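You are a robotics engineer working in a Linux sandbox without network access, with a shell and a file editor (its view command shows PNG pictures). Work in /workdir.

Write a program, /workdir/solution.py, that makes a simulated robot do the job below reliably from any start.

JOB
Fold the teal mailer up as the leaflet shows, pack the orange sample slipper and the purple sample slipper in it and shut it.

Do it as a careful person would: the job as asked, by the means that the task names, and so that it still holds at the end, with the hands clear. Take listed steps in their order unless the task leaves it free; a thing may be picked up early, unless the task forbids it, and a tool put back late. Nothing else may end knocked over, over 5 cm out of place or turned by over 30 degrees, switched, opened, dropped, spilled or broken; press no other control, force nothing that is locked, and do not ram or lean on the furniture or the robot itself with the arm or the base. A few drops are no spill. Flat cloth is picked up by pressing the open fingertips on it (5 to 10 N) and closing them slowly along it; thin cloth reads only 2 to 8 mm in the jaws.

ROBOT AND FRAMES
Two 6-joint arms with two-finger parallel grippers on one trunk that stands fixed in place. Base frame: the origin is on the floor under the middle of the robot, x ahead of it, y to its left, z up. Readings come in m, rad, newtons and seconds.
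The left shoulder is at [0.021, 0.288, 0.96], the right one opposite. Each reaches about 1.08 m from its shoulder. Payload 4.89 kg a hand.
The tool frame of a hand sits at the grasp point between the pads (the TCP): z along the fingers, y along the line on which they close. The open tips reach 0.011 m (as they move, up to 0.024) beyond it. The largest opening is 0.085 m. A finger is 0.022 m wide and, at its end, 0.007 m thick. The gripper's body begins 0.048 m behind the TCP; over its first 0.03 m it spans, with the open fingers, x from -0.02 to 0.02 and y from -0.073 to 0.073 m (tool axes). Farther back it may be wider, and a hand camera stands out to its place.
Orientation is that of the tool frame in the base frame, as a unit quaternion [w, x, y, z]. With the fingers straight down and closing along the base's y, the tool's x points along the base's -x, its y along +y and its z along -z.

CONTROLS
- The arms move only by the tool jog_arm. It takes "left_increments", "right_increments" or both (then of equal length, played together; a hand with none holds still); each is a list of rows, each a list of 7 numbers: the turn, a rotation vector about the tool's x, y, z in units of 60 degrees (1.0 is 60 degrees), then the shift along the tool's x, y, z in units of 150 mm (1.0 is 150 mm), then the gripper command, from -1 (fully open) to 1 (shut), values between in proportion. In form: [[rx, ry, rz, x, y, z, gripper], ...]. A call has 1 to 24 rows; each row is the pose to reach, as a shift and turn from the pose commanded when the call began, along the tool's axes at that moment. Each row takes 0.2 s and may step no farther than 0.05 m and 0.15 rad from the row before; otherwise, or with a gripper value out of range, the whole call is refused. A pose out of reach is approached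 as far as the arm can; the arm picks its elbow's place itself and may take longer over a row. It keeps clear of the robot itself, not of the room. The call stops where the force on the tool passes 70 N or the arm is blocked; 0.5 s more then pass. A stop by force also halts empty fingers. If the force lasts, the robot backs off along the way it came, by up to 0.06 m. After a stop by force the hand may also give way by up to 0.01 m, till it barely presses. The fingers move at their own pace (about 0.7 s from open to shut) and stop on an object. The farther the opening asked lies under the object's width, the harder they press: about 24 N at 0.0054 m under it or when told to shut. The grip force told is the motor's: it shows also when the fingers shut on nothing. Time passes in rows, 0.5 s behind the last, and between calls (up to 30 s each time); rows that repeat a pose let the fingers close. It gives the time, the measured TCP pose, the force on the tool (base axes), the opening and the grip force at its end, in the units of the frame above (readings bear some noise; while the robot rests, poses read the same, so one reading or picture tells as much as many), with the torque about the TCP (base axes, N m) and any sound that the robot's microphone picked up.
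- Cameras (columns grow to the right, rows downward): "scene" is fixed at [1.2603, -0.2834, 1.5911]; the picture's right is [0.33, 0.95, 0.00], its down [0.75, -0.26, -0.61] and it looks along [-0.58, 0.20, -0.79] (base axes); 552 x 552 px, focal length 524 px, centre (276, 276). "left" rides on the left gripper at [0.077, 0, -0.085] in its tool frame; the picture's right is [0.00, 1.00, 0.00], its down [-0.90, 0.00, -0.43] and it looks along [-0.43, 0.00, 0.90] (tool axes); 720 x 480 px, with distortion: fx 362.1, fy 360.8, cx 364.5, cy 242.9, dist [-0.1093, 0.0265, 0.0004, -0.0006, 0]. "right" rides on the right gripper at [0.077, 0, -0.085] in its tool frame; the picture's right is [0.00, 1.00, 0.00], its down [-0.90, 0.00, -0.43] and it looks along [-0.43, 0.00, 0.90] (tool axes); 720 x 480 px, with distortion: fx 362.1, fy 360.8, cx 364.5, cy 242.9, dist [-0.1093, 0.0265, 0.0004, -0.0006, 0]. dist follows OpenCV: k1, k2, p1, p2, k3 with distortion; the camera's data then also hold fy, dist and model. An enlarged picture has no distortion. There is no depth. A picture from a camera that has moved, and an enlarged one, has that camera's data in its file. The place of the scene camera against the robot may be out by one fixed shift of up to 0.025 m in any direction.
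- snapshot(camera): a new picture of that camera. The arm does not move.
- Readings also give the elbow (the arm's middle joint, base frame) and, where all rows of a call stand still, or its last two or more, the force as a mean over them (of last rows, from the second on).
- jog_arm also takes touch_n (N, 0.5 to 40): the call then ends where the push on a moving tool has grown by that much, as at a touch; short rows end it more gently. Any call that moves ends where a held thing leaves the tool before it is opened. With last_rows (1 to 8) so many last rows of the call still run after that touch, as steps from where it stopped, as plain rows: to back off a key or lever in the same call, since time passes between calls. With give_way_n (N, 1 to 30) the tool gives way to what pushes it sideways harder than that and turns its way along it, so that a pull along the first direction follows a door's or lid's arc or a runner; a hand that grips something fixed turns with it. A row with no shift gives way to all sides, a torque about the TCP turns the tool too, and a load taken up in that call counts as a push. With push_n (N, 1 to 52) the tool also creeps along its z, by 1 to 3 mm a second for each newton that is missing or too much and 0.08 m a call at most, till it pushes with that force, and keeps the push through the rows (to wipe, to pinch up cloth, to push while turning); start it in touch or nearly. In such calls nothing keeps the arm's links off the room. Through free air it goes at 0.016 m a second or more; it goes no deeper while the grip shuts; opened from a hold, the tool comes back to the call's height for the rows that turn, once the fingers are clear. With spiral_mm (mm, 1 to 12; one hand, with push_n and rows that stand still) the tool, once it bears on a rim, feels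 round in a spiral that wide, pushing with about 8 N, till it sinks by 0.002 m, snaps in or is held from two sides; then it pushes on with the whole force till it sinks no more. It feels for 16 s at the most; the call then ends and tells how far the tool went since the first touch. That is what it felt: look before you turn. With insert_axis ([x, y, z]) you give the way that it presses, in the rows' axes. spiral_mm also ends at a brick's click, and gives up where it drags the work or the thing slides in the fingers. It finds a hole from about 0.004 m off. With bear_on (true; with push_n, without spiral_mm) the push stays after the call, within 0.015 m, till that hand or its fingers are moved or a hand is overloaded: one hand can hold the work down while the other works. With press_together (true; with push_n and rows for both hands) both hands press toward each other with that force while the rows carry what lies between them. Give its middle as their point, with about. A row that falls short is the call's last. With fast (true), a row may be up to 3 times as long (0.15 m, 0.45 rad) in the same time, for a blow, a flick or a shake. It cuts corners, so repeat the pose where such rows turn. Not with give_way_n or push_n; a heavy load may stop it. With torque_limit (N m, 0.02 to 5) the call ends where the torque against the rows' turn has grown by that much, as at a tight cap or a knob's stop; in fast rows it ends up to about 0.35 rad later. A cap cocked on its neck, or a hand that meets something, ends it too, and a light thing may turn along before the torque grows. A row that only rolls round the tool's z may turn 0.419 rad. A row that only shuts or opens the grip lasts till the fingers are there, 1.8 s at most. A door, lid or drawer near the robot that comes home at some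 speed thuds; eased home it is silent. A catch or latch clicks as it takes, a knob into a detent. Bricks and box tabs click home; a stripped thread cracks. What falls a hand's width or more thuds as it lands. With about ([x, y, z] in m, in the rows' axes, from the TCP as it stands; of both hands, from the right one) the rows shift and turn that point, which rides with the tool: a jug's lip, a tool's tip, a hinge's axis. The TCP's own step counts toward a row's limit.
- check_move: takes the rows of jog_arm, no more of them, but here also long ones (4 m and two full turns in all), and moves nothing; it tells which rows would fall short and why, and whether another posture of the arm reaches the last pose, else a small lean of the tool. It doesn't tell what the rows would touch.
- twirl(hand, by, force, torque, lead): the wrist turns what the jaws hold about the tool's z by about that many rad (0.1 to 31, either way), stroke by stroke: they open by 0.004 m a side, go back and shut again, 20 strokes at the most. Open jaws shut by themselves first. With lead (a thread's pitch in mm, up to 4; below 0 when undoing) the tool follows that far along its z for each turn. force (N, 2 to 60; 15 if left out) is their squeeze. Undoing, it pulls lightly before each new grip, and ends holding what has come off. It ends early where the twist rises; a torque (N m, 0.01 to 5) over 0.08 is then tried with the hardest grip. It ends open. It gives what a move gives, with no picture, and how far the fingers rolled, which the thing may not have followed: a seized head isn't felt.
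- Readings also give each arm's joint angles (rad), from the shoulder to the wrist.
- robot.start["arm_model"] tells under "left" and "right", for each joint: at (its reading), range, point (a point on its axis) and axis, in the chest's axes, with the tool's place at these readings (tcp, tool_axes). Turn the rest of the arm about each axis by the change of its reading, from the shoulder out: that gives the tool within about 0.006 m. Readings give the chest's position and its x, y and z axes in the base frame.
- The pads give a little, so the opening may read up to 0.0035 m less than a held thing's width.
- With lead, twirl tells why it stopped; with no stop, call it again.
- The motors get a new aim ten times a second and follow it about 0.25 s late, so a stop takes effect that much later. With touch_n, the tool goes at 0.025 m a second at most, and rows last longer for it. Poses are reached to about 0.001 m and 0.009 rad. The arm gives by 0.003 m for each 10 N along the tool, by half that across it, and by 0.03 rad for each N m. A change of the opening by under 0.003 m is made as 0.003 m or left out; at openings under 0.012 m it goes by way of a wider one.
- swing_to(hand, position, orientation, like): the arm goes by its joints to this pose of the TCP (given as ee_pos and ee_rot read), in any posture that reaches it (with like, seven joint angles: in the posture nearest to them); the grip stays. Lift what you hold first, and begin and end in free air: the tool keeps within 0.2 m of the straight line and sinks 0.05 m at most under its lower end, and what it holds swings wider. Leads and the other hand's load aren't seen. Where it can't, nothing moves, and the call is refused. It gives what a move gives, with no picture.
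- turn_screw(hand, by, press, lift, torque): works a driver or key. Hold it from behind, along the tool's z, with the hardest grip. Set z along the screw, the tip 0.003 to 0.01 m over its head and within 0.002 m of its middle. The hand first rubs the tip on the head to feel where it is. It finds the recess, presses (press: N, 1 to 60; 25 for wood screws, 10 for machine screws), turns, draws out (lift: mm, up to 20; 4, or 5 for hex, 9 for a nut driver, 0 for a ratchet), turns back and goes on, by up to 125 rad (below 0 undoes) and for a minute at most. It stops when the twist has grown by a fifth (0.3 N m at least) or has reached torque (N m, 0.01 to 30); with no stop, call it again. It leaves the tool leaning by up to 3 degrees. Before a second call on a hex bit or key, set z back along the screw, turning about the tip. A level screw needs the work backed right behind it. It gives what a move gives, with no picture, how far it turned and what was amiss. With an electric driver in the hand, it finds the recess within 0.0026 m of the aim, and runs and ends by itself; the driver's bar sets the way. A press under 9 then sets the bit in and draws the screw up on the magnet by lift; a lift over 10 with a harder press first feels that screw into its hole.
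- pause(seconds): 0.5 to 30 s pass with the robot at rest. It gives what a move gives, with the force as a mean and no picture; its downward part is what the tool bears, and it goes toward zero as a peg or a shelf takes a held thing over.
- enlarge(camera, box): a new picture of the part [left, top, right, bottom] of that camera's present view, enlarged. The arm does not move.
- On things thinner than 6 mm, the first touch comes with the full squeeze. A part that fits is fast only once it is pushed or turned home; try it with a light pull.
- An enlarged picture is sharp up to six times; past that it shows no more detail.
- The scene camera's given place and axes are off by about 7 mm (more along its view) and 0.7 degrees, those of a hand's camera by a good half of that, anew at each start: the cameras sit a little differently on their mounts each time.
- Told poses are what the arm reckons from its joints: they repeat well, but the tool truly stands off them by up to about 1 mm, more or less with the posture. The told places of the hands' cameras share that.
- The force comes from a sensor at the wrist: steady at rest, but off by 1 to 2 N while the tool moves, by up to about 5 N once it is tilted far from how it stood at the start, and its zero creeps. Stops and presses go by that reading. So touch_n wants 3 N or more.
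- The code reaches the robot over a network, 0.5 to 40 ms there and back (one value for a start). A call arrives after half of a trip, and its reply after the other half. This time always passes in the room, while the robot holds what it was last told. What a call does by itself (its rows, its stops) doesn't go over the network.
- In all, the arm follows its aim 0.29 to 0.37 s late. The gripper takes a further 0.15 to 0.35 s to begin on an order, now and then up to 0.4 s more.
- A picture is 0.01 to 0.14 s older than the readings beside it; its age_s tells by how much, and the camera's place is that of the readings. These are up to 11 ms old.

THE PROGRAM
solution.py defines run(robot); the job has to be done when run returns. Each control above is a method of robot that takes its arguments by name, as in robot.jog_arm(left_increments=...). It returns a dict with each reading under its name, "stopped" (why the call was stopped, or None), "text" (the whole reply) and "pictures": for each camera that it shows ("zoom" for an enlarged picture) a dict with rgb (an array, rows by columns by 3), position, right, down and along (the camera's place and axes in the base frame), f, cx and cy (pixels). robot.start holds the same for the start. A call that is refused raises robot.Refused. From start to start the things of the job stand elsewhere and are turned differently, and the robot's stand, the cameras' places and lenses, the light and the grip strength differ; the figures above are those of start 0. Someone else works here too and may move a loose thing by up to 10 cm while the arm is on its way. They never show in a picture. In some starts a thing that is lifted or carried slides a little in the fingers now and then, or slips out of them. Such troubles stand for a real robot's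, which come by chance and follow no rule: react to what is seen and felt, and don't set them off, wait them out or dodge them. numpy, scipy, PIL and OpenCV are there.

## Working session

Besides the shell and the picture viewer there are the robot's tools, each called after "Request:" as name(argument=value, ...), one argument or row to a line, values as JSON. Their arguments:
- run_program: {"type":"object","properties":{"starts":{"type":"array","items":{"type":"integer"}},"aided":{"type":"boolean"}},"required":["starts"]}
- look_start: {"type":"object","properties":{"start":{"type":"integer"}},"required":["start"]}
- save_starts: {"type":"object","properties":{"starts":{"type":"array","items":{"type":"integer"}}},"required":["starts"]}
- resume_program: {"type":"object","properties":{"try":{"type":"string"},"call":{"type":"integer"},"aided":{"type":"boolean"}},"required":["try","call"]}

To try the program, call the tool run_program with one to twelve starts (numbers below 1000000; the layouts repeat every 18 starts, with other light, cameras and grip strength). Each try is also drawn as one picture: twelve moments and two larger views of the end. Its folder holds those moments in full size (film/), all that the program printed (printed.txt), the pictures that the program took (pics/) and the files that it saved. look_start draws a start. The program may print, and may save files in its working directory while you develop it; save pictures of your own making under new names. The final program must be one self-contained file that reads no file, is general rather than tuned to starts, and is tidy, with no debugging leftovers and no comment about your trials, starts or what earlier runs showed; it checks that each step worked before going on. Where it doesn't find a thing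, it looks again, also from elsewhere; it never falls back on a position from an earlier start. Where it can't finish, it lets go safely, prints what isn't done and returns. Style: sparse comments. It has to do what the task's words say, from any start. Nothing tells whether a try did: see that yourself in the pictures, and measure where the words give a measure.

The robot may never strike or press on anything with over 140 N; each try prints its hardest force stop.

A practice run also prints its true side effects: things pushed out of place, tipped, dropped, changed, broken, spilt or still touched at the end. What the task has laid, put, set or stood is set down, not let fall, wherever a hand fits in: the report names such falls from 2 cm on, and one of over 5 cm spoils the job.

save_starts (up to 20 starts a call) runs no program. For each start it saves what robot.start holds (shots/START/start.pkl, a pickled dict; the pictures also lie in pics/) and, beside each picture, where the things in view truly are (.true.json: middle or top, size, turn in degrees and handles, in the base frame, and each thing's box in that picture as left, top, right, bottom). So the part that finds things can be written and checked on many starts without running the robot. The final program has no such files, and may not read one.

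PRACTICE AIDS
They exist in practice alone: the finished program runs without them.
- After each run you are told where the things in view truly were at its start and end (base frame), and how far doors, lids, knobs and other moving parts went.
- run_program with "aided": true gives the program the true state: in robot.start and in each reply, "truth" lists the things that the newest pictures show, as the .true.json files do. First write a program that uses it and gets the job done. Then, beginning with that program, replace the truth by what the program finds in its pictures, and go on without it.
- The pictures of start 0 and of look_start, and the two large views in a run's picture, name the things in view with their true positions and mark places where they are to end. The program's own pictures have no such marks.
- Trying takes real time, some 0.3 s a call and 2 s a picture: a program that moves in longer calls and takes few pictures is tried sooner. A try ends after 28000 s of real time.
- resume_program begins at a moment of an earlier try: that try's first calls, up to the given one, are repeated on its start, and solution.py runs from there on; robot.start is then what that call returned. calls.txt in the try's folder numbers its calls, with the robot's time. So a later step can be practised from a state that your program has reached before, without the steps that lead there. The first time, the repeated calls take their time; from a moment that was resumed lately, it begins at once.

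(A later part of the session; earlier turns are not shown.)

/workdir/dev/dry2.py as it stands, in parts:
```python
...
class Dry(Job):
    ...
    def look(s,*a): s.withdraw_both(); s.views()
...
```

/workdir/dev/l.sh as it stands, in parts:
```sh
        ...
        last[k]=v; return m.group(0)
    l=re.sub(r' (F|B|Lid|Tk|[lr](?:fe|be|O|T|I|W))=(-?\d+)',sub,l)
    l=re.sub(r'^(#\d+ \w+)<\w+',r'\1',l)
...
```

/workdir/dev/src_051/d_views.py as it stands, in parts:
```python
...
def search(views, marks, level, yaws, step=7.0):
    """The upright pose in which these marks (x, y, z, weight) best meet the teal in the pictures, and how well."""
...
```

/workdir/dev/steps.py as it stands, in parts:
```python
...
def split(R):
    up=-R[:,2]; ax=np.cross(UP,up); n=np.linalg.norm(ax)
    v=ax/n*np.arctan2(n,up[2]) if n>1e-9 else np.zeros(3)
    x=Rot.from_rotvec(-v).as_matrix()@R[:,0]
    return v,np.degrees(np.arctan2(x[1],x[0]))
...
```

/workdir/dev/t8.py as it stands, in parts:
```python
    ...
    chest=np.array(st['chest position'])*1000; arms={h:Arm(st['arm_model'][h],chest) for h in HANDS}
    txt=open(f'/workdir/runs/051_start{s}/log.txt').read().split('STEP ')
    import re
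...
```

Request:
run_program(
  starts=[19,23,26,27,28,29,30,34],
  aided=true,
)

```text
start 19: the program ran to its end; ended at 885 s after 494 calls; force stops 0; side effects: none; picture: runs/054_start19/film.png
truly, at the start (base frame, m): teal mailer middle [0.662, -0.501, 0.741], turned -53.0 degrees; orange sample slipper middle [0.421, -0.221, 0.761], turned 97.0 degrees; teal mailer inside top [0.666, -0.498, 0.743], turned -53.0 degrees; purple sample slipper middle [0.932, -0.678, 0.761], turned 154.0 degrees; teal mailer left front ear middle [0.506, -0.459, 0.741], turned to -0.0 degrees (shut 90.0, open 0.0); teal mailer left inner wall middle [0.539, -0.338, 0.741], turned to 0.0 degrees (shut 90.0, open 0.0); teal mailer left wall top middle [0.56, -0.366, 0.741], turned to 0.0 degrees (shut 90.0, open 0.0); teal mailer left outer wall middle [0.582, -0.394, 0.741], turned to 0.0 degrees (shut 90.0, open 0.0); teal mailer front wall middle [0.583, -0.561, 0.741], turned to 0.0 degrees (shut 90.0, open 0.0); teal mailer left back ear middle [0.664, -0.339, 0.741], turned to 0.0 degrees (shut 90.0, open 0.0); teal mailer back wall middle [0.742, -0.44, 0.741], turned to -0.0 degrees (shut 90.0, open 0.0); teal mailer right front ear middle [0.661, -0.662, 0.741], turned to -0.0 degrees (shut 90.0, open 0.0); teal mailer left lid wing middle [0.753, -0.289, 0.741], turned to 0.0 degrees (shut 90.0, open 0.0); teal mailer right outer wall middle [0.743, -0.607, 0.741], turned to 0.0 degrees (shut 90.0, open 0.0)
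truly, at the end (base frame, m): teal mailer middle [0.537, -0.198, 0.741], turned -107.0 degrees; teal mailer right wall top middle [0.508, -0.291, 0.807], turned to 86.5 degrees (shut 90.0, open 0.0); teal mailer left wall top middle [0.567, -0.105, 0.807], turned to 84.0 degrees (shut 90.0, open 0.0); teal mailer right lid wing middle [0.511, -0.284, 0.78], turned to 89.2 degrees (shut 90.0, open 0.0); teal mailer right outer wall middle [0.507, -0.294, 0.774], turned to 89.6 degrees (shut 90.0, open 0.0); teal mailer left lid wing middle [0.564, -0.112, 0.78], turned to 90.2 degrees (shut 90.0, open 0.0); teal mailer right inner wall middle [0.509, -0.287, 0.775], turned to 92.8 degrees (shut 90.0, open 0.0); teal mailer lid middle [0.538, -0.198, 0.804], turned to 91.1 degrees (shut 90.0, open 0.0); teal mailer left outer wall middle [0.568, -0.101, 0.774], turned to 89.6 degrees (shut 90.0, open 0.0); teal mailer left inner wall middle [0.566, -0.108, 0.775], turned to 95.3 degrees (shut 90.0, open 0.0); teal mailer front wall middle [0.473, -0.177, 0.774], turned to 89.4 degrees (shut 90.0, open 0.0); teal mailer tuck flap middle [0.476, -0.178, 0.773], turned to 88.5 degrees (shut 90.0, open 0.0); teal mailer back wall middle [0.601, -0.218, 0.774], turned to 90.9 degrees (shut 90.0, open 0.0)
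truly, parts that move: teal mailer left front ear turns from 90 (shut) to 0 (open) degrees: -0 at the start, -78.9 to 168.6 on the way, 89.6 at the end; teal mailer left inner wall turns from 90 (shut) to 0 (open) degrees: 0 at the start, 0 to 111 on the way, 95.3 at the end; teal mailer left wall top turns from 90 (shut) to 0 (open) degrees: 0 at the start, 0 to 98.7 on the way, 84 at the end; teal mailer left outer wall turns from 90 (shut) to 0 (open) degrees: 0 at the start, -0.1 to 90.4 on the way, 89.6 at the end; teal mailer front wall turns from 90 (shut) to 0 (open) degrees: 0 at the start, 0 to 162.3 on the way, 89.4 at the end; teal mailer left back ear turns from 90 (shut) to 0 (open) degrees: 0 at the start, -62.5 to 166.9 on the way, 89.6 at the end; teal mailer back wall turns from 90 (shut) to 0 (open) degrees: -0 at the start, -0 to 159.5 on the way, 90.9 at the end; teal mailer right front ear turns from 90 (shut) to 0 (open) degrees: -0 at the start, -78.9 to 167.7 on the way, 89.6 at the end
done

start 23: the program ran to its end; ended at 632 s after 384 calls; force stops 0; side effects: none; picture: runs/054_start23/film.png
truly, at the start (base frame, m): teal mailer middle [0.745, 0.02, 0.741], turned -24.0 degrees; orange sample slipper middle [0.413, 0.004, 0.761], turned -38.0 degrees; teal mailer inside top [0.747, 0.023, 0.743], turned -24.0 degrees; purple sample slipper middle [1.035, 0.071, 0.761], turned -174.0 degrees; mailer leaflet middle [0.748, 0.515, 0.873], turned 0.0 degrees; teal mailer left lid wing middle [0.721, 0.249, 0.741], turned to 0.0 degrees (shut 90.0, open 0.0); teal mailer tuck flap middle [0.862, 0.289, 0.741], turned to -0.0 degrees (shut 90.0, open 0.0); teal mailer lid middle [0.824, 0.202, 0.741],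 turned to -0.0 degrees (shut 90.0, open 0.0); teal mailer left back ear middle [0.667, 0.161, 0.741], turned to 0.0 degrees (shut 90.0, open 0.0); teal mailer back wall middle [0.785, 0.112, 0.741], turned to -0.0 degrees (shut 90.0, open 0.0); teal mailer left outer wall middle [0.623, 0.073, 0.741], turned to 0.0 degrees (shut 90.0, open 0.0); teal mailer left wall top middle [0.59, 0.088, 0.741], turned to 0.0 degrees (shut 90.0, open 0.0); teal mailer right lid wing middle [0.929, 0.158, 0.741], turned to 0.0 degrees (shut 90.0, open 0.0); teal mailer left inner wall middle [0.557, 0.102, 0.741], turned to 0.0 degrees (shut 90.0, open 0.0); teal mailer front wall middle [0.705, -0.072, 0.741], turned to 0.0 degrees (shut 90.0, open 0.0); teal mailer left front ear middle [0.588, -0.02, 0.741], turned to -0.0 degrees (shut 90.0, open 0.0)
truly, at the end (base frame, m): teal mailer middle [0.513, 0.002, 0.741], turned -86.0 degrees; orange sample slipper middle [0.547, 0.004, 0.764], turned 16.0 degrees; teal mailer inside top [0.517, 0.003, 0.743], turned -86.0 degrees; purple sample slipper middle [1.054, 0.061, 0.761], turned -173.0 degrees; teal mailer tuck flap middle [0.575, 0.006, 0.967], turned to 1.0 degrees (shut 90.0, open 0.0); teal mailer left lid wing middle [0.571, 0.12, 0.874], turned to 0.1 degrees (shut 90.0, open 0.0); teal mailer right lid wing middle [0.585, -0.107, 0.874], turned to 1.2 degrees (shut 90.0, open 0.0); teal mailer left wall top middle [0.507, 0.1, 0.807], turned to 85.9 degrees (shut 90.0, open 0.0); teal mailer lid middle [0.578, 0.007, 0.872], turned to 1.4 degrees (shut 90.0, open 0.0); teal mailer right wall top middle [0.52, -0.095, 0.807], turned to 83.9 degrees (shut 90.0, open 0.0); teal mailer left outer wall middle [0.506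, 0.103, 0.774], turned to 89.6 degrees (shut 90.0, open 0.0); teal mailer left inner wall middle [0.507, 0.096, 0.775], turned to 93.4 degrees (shut 90.0, open 0.0); teal mailer right outer wall middle [0.52, -0.099, 0.774], turned to 89.6 degrees (shut 90.0, open 0.0); teal mailer right inner wall middle [0.52, -0.091, 0.775], turned to 95.4 degrees (shut 90.0, open 0.0); teal mailer front wall middle [0.446, -0.002, 0.774], turned to 89.4 degrees (shut 90.0, open 0.0); teal mailer back wall middle [0.58, 0.007, 0.774], turned to 90.3 degrees (shut 90.0, open 0.0)
truly, parts that move: teal mailer left lid wing turns from 90 (shut) to 0 (open) degrees: 0 at the start, 0 to 0.2 on the way, 0.1 at the end; teal mailer tuck flap turns from 90 (shut) to 0 (open) degrees: -0 at the start, -0 to 1.7 on the way, 1 at the end; teal mailer lid turns from 90 (shut) to 0 (open) degrees: -0 at the start, -9.2 to 37.6 on the way, 1.4 at the end; teal mailer left back ear turns from 90 (shut) to 0 (open) degrees: 0 at the start, -62 to 165.1 on the way, 89.6 at the end; teal mailer back wall turns from 90 (shut) to 0 (open) degrees: -0 at the start, -0 to 159.2 on the way, 90.3 at the end; teal mailer left outer wall turns from 90 (shut) to 0 (open) degrees: 0 at the start, -0.1 to 90.4 on the way, 89.6 at the end; teal mailer left wall top turns from 90 (shut) to 0 (open) degrees: 0 at the start, 0 to 99.2 on the way, 85.9 at the end; teal mailer right lid wing turns from 90 (shut) to 0 (open) degrees: 0 at the start, 0 to 12.4 on the way, 1.2 at the end
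packing the slippers: the slipper is not in the fingers
packing the slippers: the purple slipper cannot be reached
packing the slippers: the purple slipper cannot be reached
packing the slippers: the purple slipper cannot be reached
packing the slippers: the purple slipper cannot be reached
packing the slippers: the purple slipper cannot be reached
packing the slippers: the purple slipper cannot be reached
packing the slippers: the purple slipper cannot be reached
packing the slippers: the purple slipper cannot be reached
packing the slippers: the purple slipper cannot be reached
packing the slippers: the purple slipper cannot be reached
['packing the slippers']

start 26: the program ran to its end; ended at 856 s after 485 calls; force stops 0; side effects: none; picture: runs/054_start26/film.png
truly, at the start (base frame, m): teal mailer middle [0.709, -0.325, 0.741], turned -44.0 degrees; orange sample slipper middle [0.427, -0.06, 0.761], turned 153.0 degrees; teal mailer inside top [0.712, -0.322, 0.743], turned -44.0 degrees; purple sample slipper middle [0.908, -0.556, 0.761], turned -43.0 degrees; teal mailer left inner wall middle [0.561, -0.184, 0.741], turned to 0.0 degrees (shut 90.0, open 0.0); teal mailer left front ear middle [0.548, -0.308, 0.741], turned to -0.0 degrees (shut 90.0, open 0.0); teal mailer left back ear middle [0.684, -0.165, 0.741], turned to 0.0 degrees (shut 90.0, open 0.0); teal mailer left wall top middle [0.586, -0.208, 0.741], turned to 0.0 degrees (shut 90.0, open 0.0); teal mailer front wall middle [0.64, -0.397, 0.741], turned to 0.0 degrees (shut 90.0, open 0.0); teal mailer left lid wing middle [0.764, -0.101, 0.741], turned to 0.0 degrees (shut 90.0, open 0.0); teal mailer left outer wall middle [0.612, -0.233, 0.741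], turned to 0.0 degrees (shut 90.0, open 0.0); teal mailer right front ear middle [0.733, -0.484, 0.741], turned to -0.0 degrees (shut 90.0, open 0.0)
truly, at the end (base frame, m): teal mailer middle [0.497, -0.036, 0.741], turned -87.0 degrees; teal mailer left wall top middle [0.492, 0.061, 0.807], turned to 83.8 degrees (shut 90.0, open 0.0); teal mailer right wall top middle [0.501, -0.134, 0.807], turned to 86.6 degrees (shut 90.0, open 0.0); teal mailer left lid wing middle [0.492, 0.053, 0.78], turned to 89.1 degrees (shut 90.0, open 0.0); teal mailer right lid wing middle [0.501, -0.126, 0.78], turned to 90.1 degrees (shut 90.0, open 0.0); teal mailer left outer wall middle [0.492, 0.065, 0.774], turned to 89.6 degrees (shut 90.0, open 0.0); teal mailer left inner wall middle [0.492, 0.057, 0.775], turned to 95.5 degrees (shut 90.0, open 0.0); teal mailer right outer wall middle [0.501, -0.137, 0.774], turned to 89.6 degrees (shut 90.0, open 0.0); teal mailer right inner wall middle [0.501, -0.13, 0.775], turned to 92.7 degrees (shut 90.0, open 0.0); teal mailer lid middle [0.497, -0.036, 0.804], turned to 91.1 degrees (shut 90.0, open 0.0); teal mailer front wall middle [0.429, -0.04, 0.774], turned to 89.3 degrees (shut 90.0, open 0.0); teal mailer tuck flap middle [0.432, -0.039, 0.773], turned to 88.5 degrees (shut 90.0, open 0.0); teal mailer back wall middle [0.563, -0.033, 0.774], turned to 90.9 degrees (shut 90.0, open 0.0)
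truly, parts that move: teal mailer left inner wall turns from 90 (shut) to 0 (open) degrees: 0 at the start, 0 to 111.1 on the way, 95.5 at the end; teal mailer left front ear turns from 90 (shut) to 0 (open) degrees: -0 at the start, -78.9 to 165.4 on the way, 89.6 at the end; teal mailer left back ear turns from 90 (shut) to 0 (open) degrees: 0 at the start, -75.7 to 170.8 on the way, 89.6 at the end; teal mailer left wall top turns from 90 (shut) to 0 (open) degrees: 0 at the start, 0 to 98.3 on the way, 83.8 at the end; teal mailer front wall turns from 90 (shut) to 0 (open) degrees: 0 at the start, 0 to 162.1 on the way, 89.3 at the end; teal mailer left lid wing turns from 90 (shut) to 0 (open) degrees: 0 at the start, 0 to 169.1 on the way, 89.1 at the end; teal mailer left outer wall turns from 90 (shut) to 0 (open) degrees: 0 at the start, 0 to 90.4 on the way, 89.6 at the end; teal mailer right front ear turns from 90 (shut) to 0 (open) degrees: -0 at the start, -78.9 to 170 on the way, 89.6 at the end
packing the slippers: a move was stopped (stopped in row 2 (right hand): the held thing left the tool; the commanded pose is now the measured one)
done

start 27: the program ran to its end; ended at 830 s after 480 calls; force stops 0; side effects: none; picture: runs/054_start27/film.png
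truly, at the start (base frame, m): teal mailer middle [0.831, 0.201, 0.741], turned 61.0 degrees; orange sample slipper middle [0.461, 0.15, 0.761], turned -39.0 degrees; teal mailer inside top [0.828, 0.203, 0.743], turned 61.0 degrees; purple sample slipper middle [1.103, 0.227, 0.761], turned -4.0 degrees; teal mailer tuck flap middle [0.576, 0.345, 0.741], turned to -0.0 degrees (shut 90.0, open 0.0); teal mailer left inner wall middle [0.731, 0.023, 0.741], turned to 0.0 degrees (shut 90.0, open 0.0); teal mailer right lid wing middle [0.713, 0.399, 0.741], turned to 0.0 degrees (shut 90.0, open 0.0); mailer leaflet middle [0.779, 0.593, 0.873], turned 0.0 degrees; teal mailer lid middle [0.658, 0.299, 0.741], turned to 0.0 degrees (shut 90.0, open 0.0); teal mailer left wall top middle [0.748, 0.054, 0.741], turned to 0.0 degrees (shut 90.0, open 0.0); teal mailer left outer wall middle [0.766, 0.085, 0.741], turned to 0.0 degrees (shut 90.0, open 0.0); teal mailer left back ear middle [0.682, 0.138, 0.741], turned to 0.0 degrees (shut 90.0, open 0.0); teal mailer left lid wing middle [0.601, 0.2, 0.741], turned to 0.0 degrees (shut 90.0, open 0.0); teal mailer right back ear middle [0.808, 0.361, 0.741], turned to 0.0 degrees (shut 90.0, open 0.0); teal mailer left front ear middle [0.854, 0.042, 0.741], turned to -0.0 degrees (shut 90.0, open 0.0); teal mailer back wall middle [0.744, 0.251, 0.741], turned to -0.0 degrees (shut 90.0, open 0.0)
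truly, at the end (base frame, m): teal mailer middle [0.515, 0.066, 0.741], turned -94.0 degrees; teal mailer right wall top middle [0.508, -0.031, 0.807], turned to 83.1 degrees (shut 90.0, open 0.0); teal mailer left wall top middle [0.521, 0.164, 0.807], turned to 87.2 degrees (shut 90.0, open 0.0); teal mailer right lid wing middle [0.509, -0.023, 0.78], turned to 90.0 degrees (shut 90.0, open 0.0); teal mailer right outer wall middle [0.508, -0.035, 0.774], turned to 89.6 degrees (shut 90.0, open 0.0); teal mailer left lid wing middle [0.52, 0.156, 0.78], turned to 89.1 degrees (shut 90.0, open 0.0); teal mailer right inner wall middle [0.509, -0.027, 0.775], turned to 96.2 degrees (shut 90.0, open 0.0); teal mailer lid middle [0.515, 0.066, 0.804], turned to 91.1 degrees (shut 90.0, open 0.0); teal mailer left outer wall middle [0.521, 0.167, 0.774], turned to 89.6 degrees (shut 90.0, open 0.0); teal mailer left inner wall middle [0.521, 0.16, 0.775], turned to 92.2 degrees (shut 90.0, open 0.0); teal mailer right back ear middle [0.545, -0.034, 0.772], turned to 89.6 degrees (shut 90.0, open 0.0); teal mailer front wall middle [0.447, 0.071, 0.774], turned to 89.3 degrees (shut 90.0, open 0.0); teal mailer tuck flap middle [0.45, 0.07, 0.773], turned to 88.5 degrees (shut 90.0, open 0.0); teal mailer back wall middle [0.581, 0.062, 0.774], turned to 90.9 degrees (shut 90.0, open 0.0)
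truly, parts that move: teal mailer tuck flap turns from 90 (shut) to 0 (open) degrees: -0 at the start, -0 to 106.7 on the way, 88.5 at the end; teal mailer left inner wall turns from 90 (shut) to 0 (open) degrees: 0 at the start, 0 to 107.4 on the way, 92.2 at the end; teal mailer right lid wing turns from 90 (shut) to 0 (open) degrees: 0 at the start, 0 to 170.9 on the way, 90 at the end; teal mailer lid turns from 90 (shut) to 0 (open) degrees: 0 at the start, -13 to 91.1 on the way, 91.1 at the end; teal mailer left wall top turns from 90 (shut) to 0 (open) degrees: 0 at the start, 0 to 99.3 on the way, 87.2 at the end; teal mailer left outer wall turns from 90 (shut) to 0 (open) degrees: 0 at the start, 0 to 90.4 on the way, 89.6 at the end; teal mailer left back ear turns from 90 (shut) to 0 (open) degrees: 0 at the start, -75.9 to 167.9 on the way, 89.6 at the end; teal mailer left lid wing turns from 90 (shut) to 0 (open) degrees: 0 at the start, 0 to 168.9 on the way, 89.1 at the end
folding the front wall: a move was stopped (stopped in row 3 (left hand): the held thing left the tool; the commanded pose is now the measured one)
done

start 28: the program ran to its end; ended at 785 s after 468 calls; force stops 0; side effects: none; picture: runs/054_start28/film.png
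truly, at the start (base frame, m): teal mailer middle [0.674, -0.111, 0.741], turned -89.0 degrees; orange sample slipper middle [0.34, 0.062, 0.761], turned 6.0 degrees; teal mailer inside top [0.678, -0.111, 0.743], turned -89.0 degrees; purple sample slipper middle [0.9, -0.351, 0.761], turned -177.0 degrees; teal mailer right inner wall middle [0.679, -0.316, 0.741], turned to 0.0 degrees (shut 90.0, open 0.0); teal mailer right wall top middle [0.678, -0.281, 0.741], turned to 0.0 degrees (shut 90.0, open 0.0); teal mailer left inner wall middle [0.67, 0.093, 0.741], turned to 0.0 degrees (shut 90.0, open 0.0); teal mailer right outer wall middle [0.677, -0.245, 0.741], turned to 0.0 degrees (shut 90.0, open 0.0); teal mailer right front ear middle [0.578, -0.241, 0.741], turned to -0.0 degrees (shut 90.0, open 0.0); teal mailer left wall top middle [0.671, 0.058, 0.741], turned to 0.0 degrees (shut 90.0, open 0.0); teal mailer left outer wall middle [0.672, 0.022, 0.741], turned to 0.0 degrees (shut 90.0, open 0.0); teal mailer right back ear middle [0.776, -0.237, 0.741], turned to 0.0 degrees (shut 90.0, open 0.0); teal mailer left front ear middle [0.573, 0.014, 0.741], turned to -0.0 degrees (shut 90.0, open 0.0); teal mailer left back ear middle [0.77, 0.018, 0.741], turned to 0.0 degrees (shut 90.0, open 0.0); mailer leaflet middle [0.949, 0.212, 0.873], turned -33.0 degrees; teal mailer front wall middle [0.575, -0.114, 0.741], turned to 0.0 degrees (shut 90.0, open 0.0)
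truly, at the end (base frame, m): teal mailer middle [0.507, 0.013, 0.741], turned -86.0 degrees; teal mailer left wall top middle [0.501, 0.11, 0.807], turned to 85.2 degrees (shut 90.0, open 0.0); teal mailer right wall top middle [0.513, -0.085, 0.807], turned to 87.2 degrees (shut 90.0, open 0.0); teal mailer left lid wing middle [0.501, 0.102, 0.78], turned to 89.3 degrees (shut 90.0, open 0.0); teal mailer right lid wing middle [0.512, -0.076, 0.78], turned to 90.7 degrees (shut 90.0, open 0.0); teal mailer left outer wall middle [0.5, 0.113, 0.774], turned to 89.6 degrees (shut 90.0, open 0.0); teal mailer left inner wall middle [0.501, 0.106, 0.775], turned to 94.2 degrees (shut 90.0, open 0.0); teal mailer right outer wall middle [0.513, -0.088, 0.774], turned to 89.6 degrees (shut 90.0, open 0.0); teal mailer right inner wall middle [0.513, -0.081, 0.775], turned to 92.2 degrees (shut 90.0, open 0.0); teal mailer lid middle [0.507, 0.013, 0.804], turned to 91.1 degrees (shut 90.0, open 0.0); teal mailer front wall middle [0.439, 0.008, 0.774], turned to 89.3 degrees (shut 90.0, open 0.0); teal mailer tuck flap middle [0.442, 0.008, 0.773], turned to 88.5 degrees (shut 90.0, open 0.0); teal mailer back wall middle [0.574, 0.017, 0.774], turned to 90.9 degrees (shut 90.0, open 0.0)
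truly, parts that move: teal mailer right inner wall turns from 90 (shut) to 0 (open) degrees: 0 at the start, 0 to 106.6 on the way, 92.2 at the end; teal mailer right wall top turns from 90 (shut) to 0 (open) degrees: 0 at the start, 0 to 98.9 on the way, 87.2 at the end; teal mailer left inner wall turns from 90 (shut) to 0 (open) degrees: 0 at the start, 0 to 110.1 on the way, 94.2 at the end; teal mailer right outer wall turns from 90 (shut) to 0 (open) degrees: 0 at the start, 0 to 90.4 on the way, 89.6 at the end; teal mailer right front ear turns from 90 (shut) to 0 (open) degrees: -0 at the start, -78.9 to 169.1 on the way, 89.6 at the end; teal mailer left wall top turns from 90 (shut) to 0 (open) degrees: 0 at the start, 0 to 99.2 on the way, 85.2 at the end; teal mailer left outer wall turns from 90 (shut) to 0 (open) degrees: 0 at the start, -0.1 to 90.4 on the way, 89.6 at the end; teal mailer right back ear turns from 90 (shut) to 0 (open) degrees: 0 at the start, -76.9 to 164.9 on the way, 89.6 at the end
done

start 29: the program ran to its end; ended at 772 s after 462 calls; force stops 1, the hardest at 70 N; side effects: none; picture: runs/054_start29/film.png
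truly, at the start (base frame, m): teal mailer middle [0.716, -0.053, 0.741], turned 5.0 degrees; orange sample slipper middle [0.396, 0.114, 0.761], turned -58.0 degrees; teal mailer inside top [0.716, -0.05, 0.743], turned 5.0 degrees; purple sample slipper middle [0.952, 0.162, 0.761], turned -20.0 degrees; mailer leaflet middle [0.709, 0.435, 0.873], turned 4.0 degrees; teal mailer left front ear middle [0.598, -0.163, 0.741], turned to -0.0 degrees (shut 90.0, open 0.0); teal mailer tuck flap middle [0.691, 0.239, 0.741], turned to -0.0 degrees (shut 90.0, open 0.0); teal mailer front wall middle [0.725, -0.153, 0.741], turned to 0.0 degrees (shut 90.0, open 0.0); teal mailer lid middle [0.699, 0.144, 0.741], turned to -0.0 degrees (shut 90.0, open 0.0); teal mailer left lid wing middle [0.585, 0.136, 0.741], turned to 0.0 degrees (shut 90.0, open 0.0); teal mailer left outer wall middle [0.583, -0.065, 0.741], turned to 0.0 degrees (shut 90.0, open 0.0); teal mailer left wall top middle [0.548, -0.068, 0.741], turned to 0.0 degrees (shut 90.0, open 0.0); teal mailer left inner wall middle [0.513, -0.071, 0.741], turned to 0.0 degrees (shut 90.0, open 0.0); teal mailer right lid wing middle [0.812, 0.156, 0.741], turned to 0.0 degrees (shut 90.0, open 0.0); teal mailer back wall middle [0.708, 0.046, 0.741], turned to -0.0 degrees (shut 90.0, open 0.0); teal mailer right front ear middle [0.852, -0.141, 0.741], turned to -0.0 degrees (shut 90.0, open 0.0)
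truly, at the end (base frame, m): teal mailer middle [0.503, -0.043, 0.741], turned -101.0 degrees; teal mailer right wall top middle [0.485, -0.139, 0.807], turned to 85.4 degrees (shut 90.0, open 0.0); teal mailer left wall top middle [0.521, 0.053, 0.807], turned to 85.7 degrees (shut 90.0, open 0.0); teal mailer right lid wing middle [0.486, -0.132, 0.78], turned to 89.1 degrees (shut 90.0, open 0.0); teal mailer right outer wall middle [0.485, -0.143, 0.774], turned to 89.6 degrees (shut 90.0, open 0.0); teal mailer left lid wing middle [0.52, 0.045, 0.78], turned to 89.1 degrees (shut 90.0, open 0.0); teal mailer right inner wall middle [0.486, -0.136, 0.775], turned to 94.0 degrees (shut 90.0, open 0.0); teal mailer left outer wall middle [0.522, 0.056, 0.774], turned to 89.6 degrees (shut 90.0, open 0.0); teal mailer lid middle [0.504, -0.043, 0.804], turned to 91.0 degrees (shut 90.0, open 0.0); teal mailer left inner wall middle [0.521, 0.049, 0.775], turned to 93.6 degrees (shut 90.0, open 0.0); teal mailer front wall middle [0.437, -0.031, 0.774], turned to 89.3 degrees (shut 90.0, open 0.0); teal mailer left back ear middle [0.557, 0.046, 0.772], turned to 89.6 degrees (shut 90.0, open 0.0); teal mailer tuck flap middle [0.44, -0.031, 0.773], turned to 88.6 degrees (shut 90.0, open 0.0); teal mailer back wall middle [0.569, -0.056, 0.774], turned to 91.0 degrees (shut 90.0, open 0.0)
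truly, parts that move: teal mailer left front ear turns from 90 (shut) to 0 (open) degrees: -0 at the start, -78.9 to 167.9 on the way, 89.6 at the end; teal mailer tuck flap turns from 90 (shut) to 0 (open) degrees: -0 at the start, -0 to 110.5 on the way, 88.6 at the end; teal mailer front wall turns from 90 (shut) to 0 (open) degrees: 0 at the start, 0 to 162.2 on the way, 89.3 at the end; teal mailer lid turns from 90 (shut) to 0 (open) degrees: -0 at the start, -13.2 to 91 on the way, 91 at the end; teal mailer left lid wing turns from 90 (shut) to 0 (open) degrees: 0 at the start, 0 to 166.7 on the way, 89.1 at the end; teal mailer left outer wall turns from 90 (shut) to 0 (open) degrees: 0 at the start, -0.1 to 90.4 on the way, 89.6 at the end; teal mailer left wall top turns from 90 (shut) to 0 (open) degrees: 0 at the start, 0 to 93.2 on the way, 85.7 at the end; teal mailer left inner wall turns from 90 (shut) to 0 (open) degrees: 0 at the start, 0 to 111.6 on the way, 93.6 at the end
folding the left side: a move was stopped (stopped in row 8 (right hand): the force on the tool passed its limit at 70 N (the readings are from after the stop); the commanded pose is now the measured one)
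packing the slippers: a move was stopped (stopped in row 6 (left hand): the held thing left the tool; the commanded pose is now the measured one)
done

start 30: the program ran to its end; ended at 920 s after 528 calls; force stops 1, the hardest at 70 N; side effects: none; picture: runs/054_start30/film.png
truly, at the start (base frame, m): teal mailer middle [0.749, 0.092, 0.741], turned 41.0 degrees; orange sample slipper middle [0.415, -0.026, 0.761], turned 172.0 degrees; teal mailer inside top [0.747, 0.096, 0.743], turned 41.0 degrees; purple sample slipper middle [0.982, 0.007, 0.761], turned 149.0 degrees; teal mailer left inner wall middle [0.594, -0.041, 0.741], turned to 0.0 degrees (shut 90.0, open 0.0); teal mailer left wall top middle [0.621, -0.018, 0.741], turned to 0.0 degrees (shut 90.0, open 0.0); teal mailer left front ear middle [0.717, -0.066, 0.741], turned to -0.0 degrees (shut 90.0, open 0.0); teal mailer left outer wall middle [0.648, 0.006, 0.741], turned to 0.0 degrees (shut 90.0, open 0.0); teal mailer tuck flap middle [0.558, 0.315, 0.741], turned to -0.0 degrees (shut 90.0, open 0.0); mailer leaflet middle [0.707, 0.479, 0.873], turned -6.0 degrees; teal mailer lid middle [0.62, 0.243, 0.741], turned to 0.0 degrees (shut 90.0, open 0.0); teal mailer left lid wing middle [0.533, 0.17, 0.741], turned to 0.0 degrees (shut 90.0, open 0.0); teal mailer left back ear middle [0.588, 0.084, 0.741], turned to 0.0 degrees (shut 90.0, open 0.0); teal mailer right lid wing middle [0.705, 0.318, 0.741], turned to 0.0 degrees (shut 90.0, open 0.0); teal mailer back wall middle [0.684, 0.168, 0.741], turned to -0.0 degrees (shut 90.0, open 0.0); teal mailer front wall middle [0.814, 0.017, 0.741], turned to 0.0 degrees (shut 90.0, open 0.0)
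truly, at the end (base frame, m): teal mailer middle [0.517, 0.01, 0.741], turned -90.0 degrees; teal mailer right wall top middle [0.517, -0.088, 0.807], turned to 87.8 degrees (shut 90.0, open 0.0); teal mailer left wall top middle [0.518, 0.108, 0.807], turned to 85.3 degrees (shut 90.0, open 0.0); teal mailer right lid wing middle [0.517, -0.08, 0.78], turned to 90.1 degrees (shut 90.0, open 0.0); teal mailer left lid wing middle [0.518, 0.099, 0.78], turned to 90.8 degrees (shut 90.0, open 0.0); teal mailer right outer wall middle [0.517, -0.091, 0.774], turned to 89.6 degrees (shut 90.0, open 0.0); teal mailer right inner wall middle [0.517, -0.084, 0.775], turned to 91.5 degrees (shut 90.0, open 0.0); teal mailer left outer wall middle [0.518, 0.111, 0.774], turned to 89.6 degrees (shut 90.0, open 0.0); teal mailer left inner wall middle [0.518, 0.104, 0.775], turned to 94.0 degrees (shut 90.0, open 0.0); teal mailer lid middle [0.518, 0.01, 0.804], turned to 91.1 degrees (shut 90.0, open 0.0); teal mailer right back ear middle [0.554, -0.088, 0.772], turned to 89.6 degrees (shut 90.0, open 0.0); teal mailer front wall middle [0.449, 0.01, 0.774], turned to 89.3 degrees (shut 90.0, open 0.0); teal mailer tuck flap middle [0.453, 0.01, 0.773], turned to 88.5 degrees (shut 90.0, open 0.0); teal mailer back wall middle [0.584, 0.01, 0.774], turned to 90.9 degrees (shut 90.0, open 0.0)
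truly, parts that move: teal mailer left inner wall turns from 90 (shut) to 0 (open) degrees: 0 at the start, 0 to 110.9 on the way, 94 at the end; teal mailer left wall top turns from 90 (shut) to 0 (open) degrees: 0 at the start, 0 to 98.4 on the way, 85.3 at the end; teal mailer left front ear turns from 90 (shut) to 0 (open) degrees: -0 at the start, -78.9 to 164.8 on the way, 89.6 at the end; teal mailer left outer wall turns from 90 (shut) to 0 (open) degrees: 0 at the start, -0.1 to 90.4 on the way, 89.6 at the end; teal mailer tuck flap turns from 90 (shut) to 0 (open) degrees: -0 at the start, -0 to 107.9 on the way, 88.5 at the end; teal mailer lid turns from 90 (shut) to 0 (open) degrees: 0 at the start, -13.6 to 91.1 on the way, 91.1 at the end; teal mailer left lid wing turns from 90 (shut) to 0 (open) degrees: 0 at the start, 0 to 172 on the way, 90.8 at the end; teal mailer left back ear turns from 90 (shut) to 0 (open) degrees: 0 at the start, -77.6 to 171.4 on the way, 89.6 at the end
folding the front wall: the slipper has been moved
packing the slippers: a move was stopped (stopped in row 5 (left hand): the force on the tool passed its limit at 70 N (the readings are from after the stop); the commanded pose is now the measured one)
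packing the slippers: a move was stopped (stopped in row 2 (left hand): the held thing left the tool; the commanded pose is now the measured one)
packing the slippers: a move was stopped (stopped in row 2 (left hand): the held thing left the tool; the commanded pose is now the measured one)
done

start 34: the program ran to its end; ended at 717 s after 398 calls; force stops 0; side effects: none; picture: runs/054_start34/film.png
truly, at the start (base frame, m): teal mailer middle [0.693, -0.048, 0.741], turned 56.0 degrees; orange sample slipper middle [0.363, 0.027, 0.761], turned -125.0 degrees; teal mailer inside top [0.69, -0.046, 0.743], turned 56.0 degrees; purple sample slipper middle [0.947, -0.03, 0.761], turned -10.0 degrees; teal mailer left inner wall middle [0.578, -0.217, 0.741], turned to 0.0 degrees (shut 90.0, open 0.0); teal mailer left wall top middle [0.598, -0.188, 0.741], turned to 0.0 degrees (shut 90.0, open 0.0); teal mailer right lid wing middle [0.592, 0.158, 0.741], turned to 0.0 degrees (shut 90.0, open 0.0); teal mailer left front ear middle [0.703, -0.209, 0.741], turned to -0.0 degrees (shut 90.0, open 0.0); teal mailer tuck flap middle [0.451, 0.117, 0.741], turned to 0.0 degrees (shut 90.0, open 0.0); teal mailer left outer wall middle [0.618, -0.159, 0.741], turned to 0.0 degrees (shut 90.0, open 0.0); teal mailer lid middle [0.529, 0.063, 0.741], turned to -0.0 degrees (shut 90.0, open 0.0); teal mailer right back ear middle [0.683, 0.113, 0.741], turned to 0.0 degrees (shut 90.0, open 0.0); mailer leaflet middle [0.765, 0.386, 0.873], turned -3.0 degrees; teal mailer left back ear middle [0.54, -0.098, 0.741], turned to 0.0 degrees (shut 90.0, open 0.0); teal mailer back wall middle [0.61, 0.008, 0.741], turned to -0.0 degrees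 (shut 90.0, open 0.0); teal mailer left lid wing middle [0.464, -0.03, 0.741], turned to 0.0 degrees (shut 90.0, open 0.0)
truly, at the end (base frame, m): teal mailer middle [0.48, -0.108, 0.741], turned -102.0 degrees; orange sample slipper middle [0.305, 0.176, 0.761], turned -7.0 degrees; teal mailer inside top [0.484, -0.109, 0.743], turned -102.0 degrees; purple sample slipper middle [0.947, -0.03, 0.761], turned -10.0 degrees; teal mailer tuck flap middle [0.56, -0.125, 0.967], turned to 1.1 degrees (shut 90.0, open 0.0); teal mailer right lid wing middle [0.53, -0.235, 0.874], turned to 1.1 degrees (shut 90.0, open 0.0); teal mailer left lid wing middle [0.575, -0.012, 0.874], turned to 6.7 degrees (shut 90.0, open 0.0); teal mailer lid middle [0.554, -0.124, 0.872], turned to -1.1 degrees (shut 90.0, open 0.0); teal mailer left inner wall middle [0.502, -0.001, 0.804], turned to 64.3 degrees (shut 90.0, open 0.0); teal mailer left wall top middle [0.509, 0.03, 0.795], turned to 54.8 degrees (shut 90.0, open 0.0); teal mailer left front ear middle [0.463, -0.003, 0.774], turned to 87.0 degrees (shut 90.0, open 0.0); teal mailer right front ear middle [0.422, -0.196, 0.774], turned to 88.1 degrees (shut 90.0, open 0.0); teal mailer right back ear middle [0.497, -0.213, 0.774], turned to 86.6 degrees (shut 90.0, open 0.0); teal mailer left outer wall middle [0.505, 0.011, 0.767], turned to 50.4 degrees (shut 90.0, open 0.0); teal mailer left back ear middle [0.538, -0.019, 0.774], turned to 87.0 degrees (shut 90.0, open 0.0); teal mailer right wall top middle [0.445, -0.273, 0.742], turned to -0.0 degrees (shut 90.0, open 0.0)
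truly, parts that move: teal mailer left inner wall turns from 90 (shut) to 0 (open) degrees: 0 at the start, 0 to 115.8 on the way, 64.3 at the end; teal mailer left wall top turns from 90 (shut) to 0 (open) degrees: 0 at the start, 0 to 95.1 on the way, 54.8 at the end; teal mailer right lid wing turns from 90 (shut) to 0 (open) degrees: 0 at the start, 0 to 13.4 on the way, 1.1 at the end; teal mailer left front ear turns from 90 (shut) to 0 (open) degrees: -0 at the start, -78.9 to 166.3 on the way, 87 at the end; teal mailer tuck flap turns from 90 (shut) to 0 (open) degrees: 0 at the start, 0 to 1.7 on the way, 1.1 at the end; teal mailer left outer wall turns from 90 (shut) to 0 (open) degrees: 0 at the start, -0.1 to 90.6 on the way, 50.4 at the end; teal mailer lid turns from 90 (shut) to 0 (open) degrees: -0 at the start, -9.8 to 27.8 on the way, -1.1 at the end; teal mailer right back ear turns from 90 (shut) to 0 (open) degrees: 0 at the start, -65.7 to 164.9 on the way, 86.6 at the end
['folding the left side']
```

```bash
cd /workdir
cat > dev/sides.py <<'E'
# sides.py RUN START: compact log of the side folds
import sys,re,glob
o=''
for l in open(sorted(glob.glob(f'/workdir/runs/{int(sys.argv[1]):03d}_start{sys.argv[2]}*'))[0]+'/log.txt'):
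    l=re.sub(r'\[ +','[',re.sub(' +',' ',l))
    if l.startswith('LOOK'): look=l
    if re.match('STEP folding the \w+ side',l): print(o+'\n'*bool(o)+re.sub(r'\(.*sup','',look.strip())[:170]); o=l.split()[3]+l.split()[-1]
    if not re.match(r'#\d+ (roll_side|fold_side)',l): continue
    m=re.search(r'[LR]\[([^]]*)\] f\[([^]]*)\] w(\d+)',l); p=list(map(float,m.group(1).split())); f=list(map(float,m.group(2).split()))
    g=re.search(r'\([lr] f\[([^]]*)\]',l); g=list(map(float,g.group(1).split())) if g else [0,0,0]
    side='l' if p[0]<0 else 'r'; A=lambda k:(re.search(r' '+k+r'=(-?\d+)',l) or [0,'?'])[1]; b=re.search(r'BOX \[(\S+)',l)
    if (p[2]>72 or m.group(3) in('17','30') and abs(p[0])>93) and 'STOP' not in l: continue
    o+=f'|x{abs(p[0]):.0f}'+(f' z{p[2]:.0f}' if abs(p[2]-14.5)>2 else '')+f' w{m.group(3)} f{f[0]:.0f}'+(f',{f[2]:.0f}' if abs(f[2])>4 else '')+(f' h{g[0]:.0f},{g[2]:.0f}' if abs(g[2]-14)>5 else '')+f' T{A(side+"T")} I{A(side+"I")}'+(f' F{A("F")} B{A("B")}' if int(m.group(3))>40 else '')+(f' b{float(b.group(1)):.0f}' if b and abs(float(b.group(1)))>2.5 else '')+'*'*l.count('click')+' STOP'*('STOP' in l)
print(o)
E
python3 dev/sides.py 54 34 2>/dev/null; python3 dev/sides.py 54 29 2>/dev/null
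```

```text
LOOK17  0.96/716 F:92 B:93 lfe:89 lbe:92 rfe:90 rbe:89 rI:5/-0
left211|x78 z62 w57 f-1 T73 I13 F90 B82|x83 w46 f0 T71 I77 F90 B83|x87 w29 f-1 T71 I88|x91 w22 f-3 T71 I96|x94 w15 f-3 T70 I104|x95 w14 f6 T68 I112|x97 w9 f-4 T68 I112|x96 w12 f2 T66 I114|x97 w9 f-4 T66 I114|x97 w10 f2 T64 I116|x97 w9 f-3 T64 I115|x96 w14 f1 T64 I112|x96 w18 f1 T64 I110|x96 z69 w0 f1,20 T42 I76
LOOK19  0.90/746 F:90 B:85 Lid:-3 lfe:89 lbe:92/88 lO:51 lT:55/39 lI:53/68 lW:6 rfe:89 rbe:89/87 rI:5/-0
left264|x79 z63 w61 f-2,4 T47 I60 F89 B87|x83 z26 w72 f-1,11 T65 I76 F89 B87|x87 z26 w72 f-1,9 T65 I79 F89 B87|x74 z29 w72 f-22,24 T65 I71 F89 B87 b5 STOP|x73 z26 w72 f-14,25 h0,0 T89 I64 F89 B87 b5|x71 z25 w72 f-13,26 T94 I64 F89 B87 b5|x68 z29 w72 f2,21 T86 I60 F89 B87 b5|x71 z25 w72 f-12,25 T94 I60 F89 B87 b5|x68 z28 w72 f-0,21 T89 I60 F89 B87 b5|x71 z25 w72 f-13,27 T95 I60 F89 B87 b5|x68 z27 w72 f-0,23 T90 I60 F89 B87 b5|x70 z25 w72 f-9,26 T94 I60 F89 B87 b5|x69 z26 w72 f-6,13 T93 I60 F89 B87 b5|x69 z26 w72 f-6,13 T93 I60 F89 B87 b5|x69 z25 w72 f-6,14 T93 I60 F89 B87 b5|x96 z66 w0 f-3,21 T54 I65 b5
LOOK21  0.94/687 F:91 B:87 lfe:89 lbe:93/89 lO:52 lT:68/54 lI:51/65 lW:6 rfe:89 rbe:89 rI:5/-0
left298|x80 z60 w62 f-1 T69 I55 F89 B87|x83 z25 w72 f-1,17 T74 I68 F89 B87|x86 z25 w72 f3,15 T76 I68 F89 B87|x72 z25 w72 f-19,28 T95 I63 F89 B87 b6|x72 z25 w72 f-14,27 T95 I63 F89 B87 b6|x69 z29 w72 f-0,22 T87 I63 F89 B87 b6|x72 z25 w72 f-14,27 T94 I63 F89 B87 b6|x68 z28 w72 f-0,23 T89 I63 F89 B87 b6|x72 z25 w72 f-13,27 T95 I63 F89 B87 b6|x68 z27 w72 f-2,24 T90 I63 F89 B87 b6|x71 z25 w72 f-10,27 T94 I63 F89 B87 b6|x70 z25 w72 f-6,14 T93 I63 F89 B87 b6|x70 z25 w72 f-6,14 T93 I63 F89 B87 b6|x70 z25 w72 f-6,15 T93 I63 F89 B87 b6|x97 z66 w0 f-3,20 T54 I65 b5
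LOOK23  0.94/689 F:90 B:87 lfe:90/87 lbe:93 lO:52 lT:67/54 lI:52/65 lW:6 rfe:89 rbe:88 rI:4/-0
left331|x79 z60 w61 f-1,4 T69 I55 F88 B87|x84 z26 w72 f0,18 T79 I63 F88 B86|x86 z26 w72 f4,16 T77 I65 F88 B86|x72 z24 w72 f-14,26 T95 I65 F88 B86|x72 z24 w72 f-13,26 T95 I65 F88 B86|x68 z29 w72 f0,22 T88 I64 F88 B86|x72 z25 w72 f-12,25 T94 I64 F88 B86|x69 z28 w72 f-0,24 T90 I64 F88 B86|x72 z24 w72 f-12,25 T95 I64 F88 B86|x68 z27 w72 f-1,23 T91 I64 F88 B86|x71 z25 w72 f-9,25 T94 I64 F88 B86|x70 z25 w72 f-5,12 T93 I64 F88 B86|x70 z25 w72 f-4,10 T92 I64 F88 B86|x70 z25 w72 f-4,13 T93 I64 F88 B86|x96 z67 w0 f-0,23 T52 I69
LOOK25  0.96/694 F:90 B:87 lfe:90/87 lbe:93/85 lO:49 lT:67/52 lI:53/68 lW:6 rfe:89 rbe:88 rI:4/-0
left364|x79 z61 w62 f-2,5 T67 I55 F88 B87|x83 z26 w72 f-0,18 T76 I64 F88 B87|x86 z25 w72 f2,15 T75 I68 F88 B87|x71 z25 w72 f-16,26 T94 I64 F88 B87 b5|x71 z25 w72 f-13,25 T94 I64 F88 B87 b5|x68 z30 w72 f1,21 T87 I61 F88 B87 b5|x71 z25 w72 f-11,25 T94 I61 F88 B87 b5|x68 z28 w72 f-0,23 T89 I61 F88 B87 b5|x71 z25 w72 f-13,26 T95 I61 F88 B87 b5|x68 z27 w72 f-1,23 T90 I61 F88 B87 b5|x70 z25 w72 f-9,25 T94 I61 F88 B87 b5|x69 z25 w72 f-6,12 T93 I61 F88 B87 b5|x69 z25 w72 f-5,12 T93 I61 F88 B87 b5|x69 z25 w72 f-4,13 T93 I61 F88 B87 b5|x97 z66 w0 f-0,22 T55 I64 b5
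LOOK17  0.95/728 F:92 B:93 lfe:90 lbe:91 lI:3/-0 rfe:90 rbe:89
left214
LOOK19  0.95/754 x5 F:92 B:83 Lid:-4 lfe:89 lbe:91 lO:23 lT:6/11 lI:6/1 lW:7 rfe:89 rbe:89 rI:3/-0
left246|x79 z60 w56 f-0 T75 I13 F90 B83|x84 w44 f1 T92 I58 F90 B85|x88 w30 f1 T93 I66|x90 w23 f-0 T89 I76|x93 w18 f0 T76 I96|x96 w14 f7 T68 I112|x98 w9 f-2 T78 I102|x97 w11 f3 T76 I104|x98 w9 f-2 T80 I100**|x97 w10 f1 T80 I100|x98 w9 f-2 T80 I100|x96 w14 f0 T80 I99|x96 z67 w0 f-0,20 T86 I94
LOOK21  0.90/699 F:92 B:88 Lid:-3 lfe:89 lbe:91 lO:90 lT:90/86 lI:90/94 lW:7 rfe:91/88 rbe:90/87 rT:-3/-0
right280|x78 z62 w58 f-0 T73 I13 F90 B88|x83 w44 f-2 T99 I47 F90 B88|x88 w28 f2 T99 I60|x90 w24 f1 T90 I74|x92 w20 f3 T81 I88|x94 w14 f-4 T69 I111|x97 w9 f3 T80 I100**|x96 w12 f-5 T80 I100|x96 w9 f3 T81 I100|x97 w10 f-3 T81 I100|x97 w9 f3 T81 I100|x96 w14 f-0 T81 I98|x96 z67 w0 f-0,16 T85 I94
```

```bash
cd /workdir && X='view<|^truth|bite'; dev/l.sh 54 29 214 242 "$X" | cut -c1-170; dev/l.sh 54 34 211 240 "$X" | cut -c1-170
```

```text
LOOK17 (494,-36,740.5,-99) err [-0.4 0.5] -0.0 sup 0.95/728 F:92 B:93 lfe:90 lbe:91 lI:3/-0 rfe:90 rbe:89
STEP folding the left side at call 214
#215 travel R[39.3 4.9 13.5] f[-0.1 -0 -1.4] w0 F=90 B=92 Lid=2 lfe=88 lbe=91 rfe=89 rbe=88
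confirm18 sup 0.90/479 apart 0.6 true 1.2
#219 nudge R[39.5 5.1 3.9] f[2.2 -3.1 15.7] w0
#220 nudge R[39.5 5.2 3.8] f[1.5 -3.5 30.8] w0
#221 nudge R[39.5 5.2 3.9] f[1 -0.1 28] w0
#229 lift_edge L[-246.8 0.6 3.5] f[-6.2 1.6 0.2] w24 (r f[1 -0 28]) lO=2
#230 lift_edge L[-245.1 -0.5 12.2] f[-4.1 1.7 0.1] w24 (r f[1 -0 28]) lO=4 lT=3 lI=3
#231 lift_edge L[-243.5 -0.7 21.1] f[-4.3 1.6 0.2] w24 (r f[2 -0 28]) lO=6 lT=6 lI=5
#232 lift_edge L[-241 -0.5 30.1] f[-5.1 1.2 0.6] w24 (r f[2 -1 29]) lT=8 lI=7
#233 lift_edge L[-237 -0.6 41.1] f[-3.3 0.3 -0.2] w24 (r f[1 -0 28]) lO=10 lT=10 lI=10
#234 lift_edge L[-231.7 -0.7 50.8] f[-3.8 0.7 1] w24 (r f[1 0 28]) lO=12 lT=13 lI=13
#235 lift_edge L[-224.8 -0.6 62.1] f[-3.8 -0.9 0.7] w24 (r f[1 0 27]) lO=16 lT=16
#236 lift_edge L[-214.9 -0.5 74.7] f[-3.5 1.4 0.7] w24 (r f[1 0 28]) lO=20 lT=20
#237 lift_edge L[-201.5 -0.1 87.2] f[-2 -1 0.2] w24 (r f[1 0 28]) lO=26 lT=26
 MOVED teal mailer [493 -36 741 -99] -> [493 -46 741 -99]
#238 raise_side L[-150.3 -1.4 109.5] f[-15.9 -0.8 0.8] w24 (r f[6 -1 31]) B=82 lO=55 lT=21 lI=7 lW=6 | BOX [10 0.8 0.5] 0.4 STOP stopped in row 8 (right hand): the force 
TROUBLE folding the left side Trouble('a move was stopped (stopped in row 8 (right hand): the force on the tool passed its limit at 70 N (the readings are from after the 
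#239 come_free L[-149.7 -1 109.7] f[-0.6 0.1 0.1] w46 Lid=-3 | BOX [12 1.1 0.5] 1.4
#240 come_free L[-148.7 -5.8 138.7] f[0 0.3 -0.3] w46 lT=11
#241 come_free R[45.3 1.3 31.6] f[-0.4 0.3 -2.3] w0
#242 travel L[-146 -99.3 370.5] f[-0.2 0.1 -0.2] w85 lO=23
LOOK17 (482,-90,740.2,-100) err [0.6 0.5] -0.1 sup 0.96/716 F:92 B:93 lfe:89 lbe:92 rfe:90 rbe:89 rI:5/-0
STEP folding the left side at call 211
#212 travel R[41.2 4.8 13.3] f[-0.4 1.1 0.5] w0 F=90 B=92 Lid=2 lfe=87 lbe=91 rfe=88 rbe=87
confirm18 sup 0.97/404 apart 0.7 true 1.2
#216 nudge R[41.6 4.7 4.3] f[2.6 -2.4 19.4] w0
#217 nudge R[41.6 4.5 4.2] f[2.5 -1 30.8] w0
#218 nudge R[41.5 4.6 4.4] f[0.4 0.7 30.7] w0
#226 lift_edge L[-247.8 1.4 3.3] f[-5.6 1.5 0.1] w24 (r f[0 1 31]) lO=2
#227 lift_edge L[-246.1 0.6 12.5] f[-6.1 1.8 0.3] w23 (r f[1 1 31]) lO=4 lT=4 lI=3
#228 lift_edge L[-244.7 0.8 20.9] f[-4.5 2.1 0.2] w23 (r f[-0 1 31]) lO=6
#229 lift_edge L[-242.1 0.7 30.5] f[-4.8 2.2 0.6] w23 (r f[1 1 31]) lO=8 lT=7 lI=7
#230 lift_edge L[-238 0.2 41.6] f[-3.6 2.2 0.3] w23 (r f[-0 1 31]) lO=10 lT=10 lI=9
#231 lift_edge L[-232.8 0.1 51.4] f[-5 0.6 0.8] w24 (r f[-0 1 31]) lO=13 lT=13 lI=12
#232 lift_edge L[-225.7 0.2 62.7] f[-4.8 0.8 1.2] w23 (r f[0 1 31]) lO=16 lT=15 lI=14
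#233 lift_edge L[-215.8 0.3 75.9] f[-3.8 1.5 0.6] w23 (r f[1 1 31]) lO=22 lT=18
#234 lift_edge L[-203.2 0.1 87.8] f[-3.6 1.3 1] w23 (r f[0 1 31]) lO=27 lT=23
#235 raise_side L[-146.5 0.8 110] f[-3 0.5 1.1] w24 (r f[-0 1 31]) B=80 lO=61 lT=20 lI=8 lW=7
#236 raise_side L[-195.1 0.8 92.8] f[-0.6 0.7 0.2] w24 (r f[-0 1 31]) lO=43 lT=14 lI=4
#237 nudge L[-245.4 0.7 92.9] f[-0.1 0.6 0.6] w24 (r f[-0 1 30]) Lid=-2 lO=28 lT=10
#238 travel L[-262 0.7 38.3] f[-0.2 0.3 0.9] w57 (r f[-1 1 31])
#239 nudge R[42.2 4.8 4.4] f[-2.3 4 13.2] w0
#240 roll_side L[-101.3 1.8 82.9] f[-0.7 0.9 3.4] w79 (r f[-1 2 14]) lfe=90 lO=90 lT=34 lI=13 | BOX [0.5 -1.1 0.8] -0.3
```

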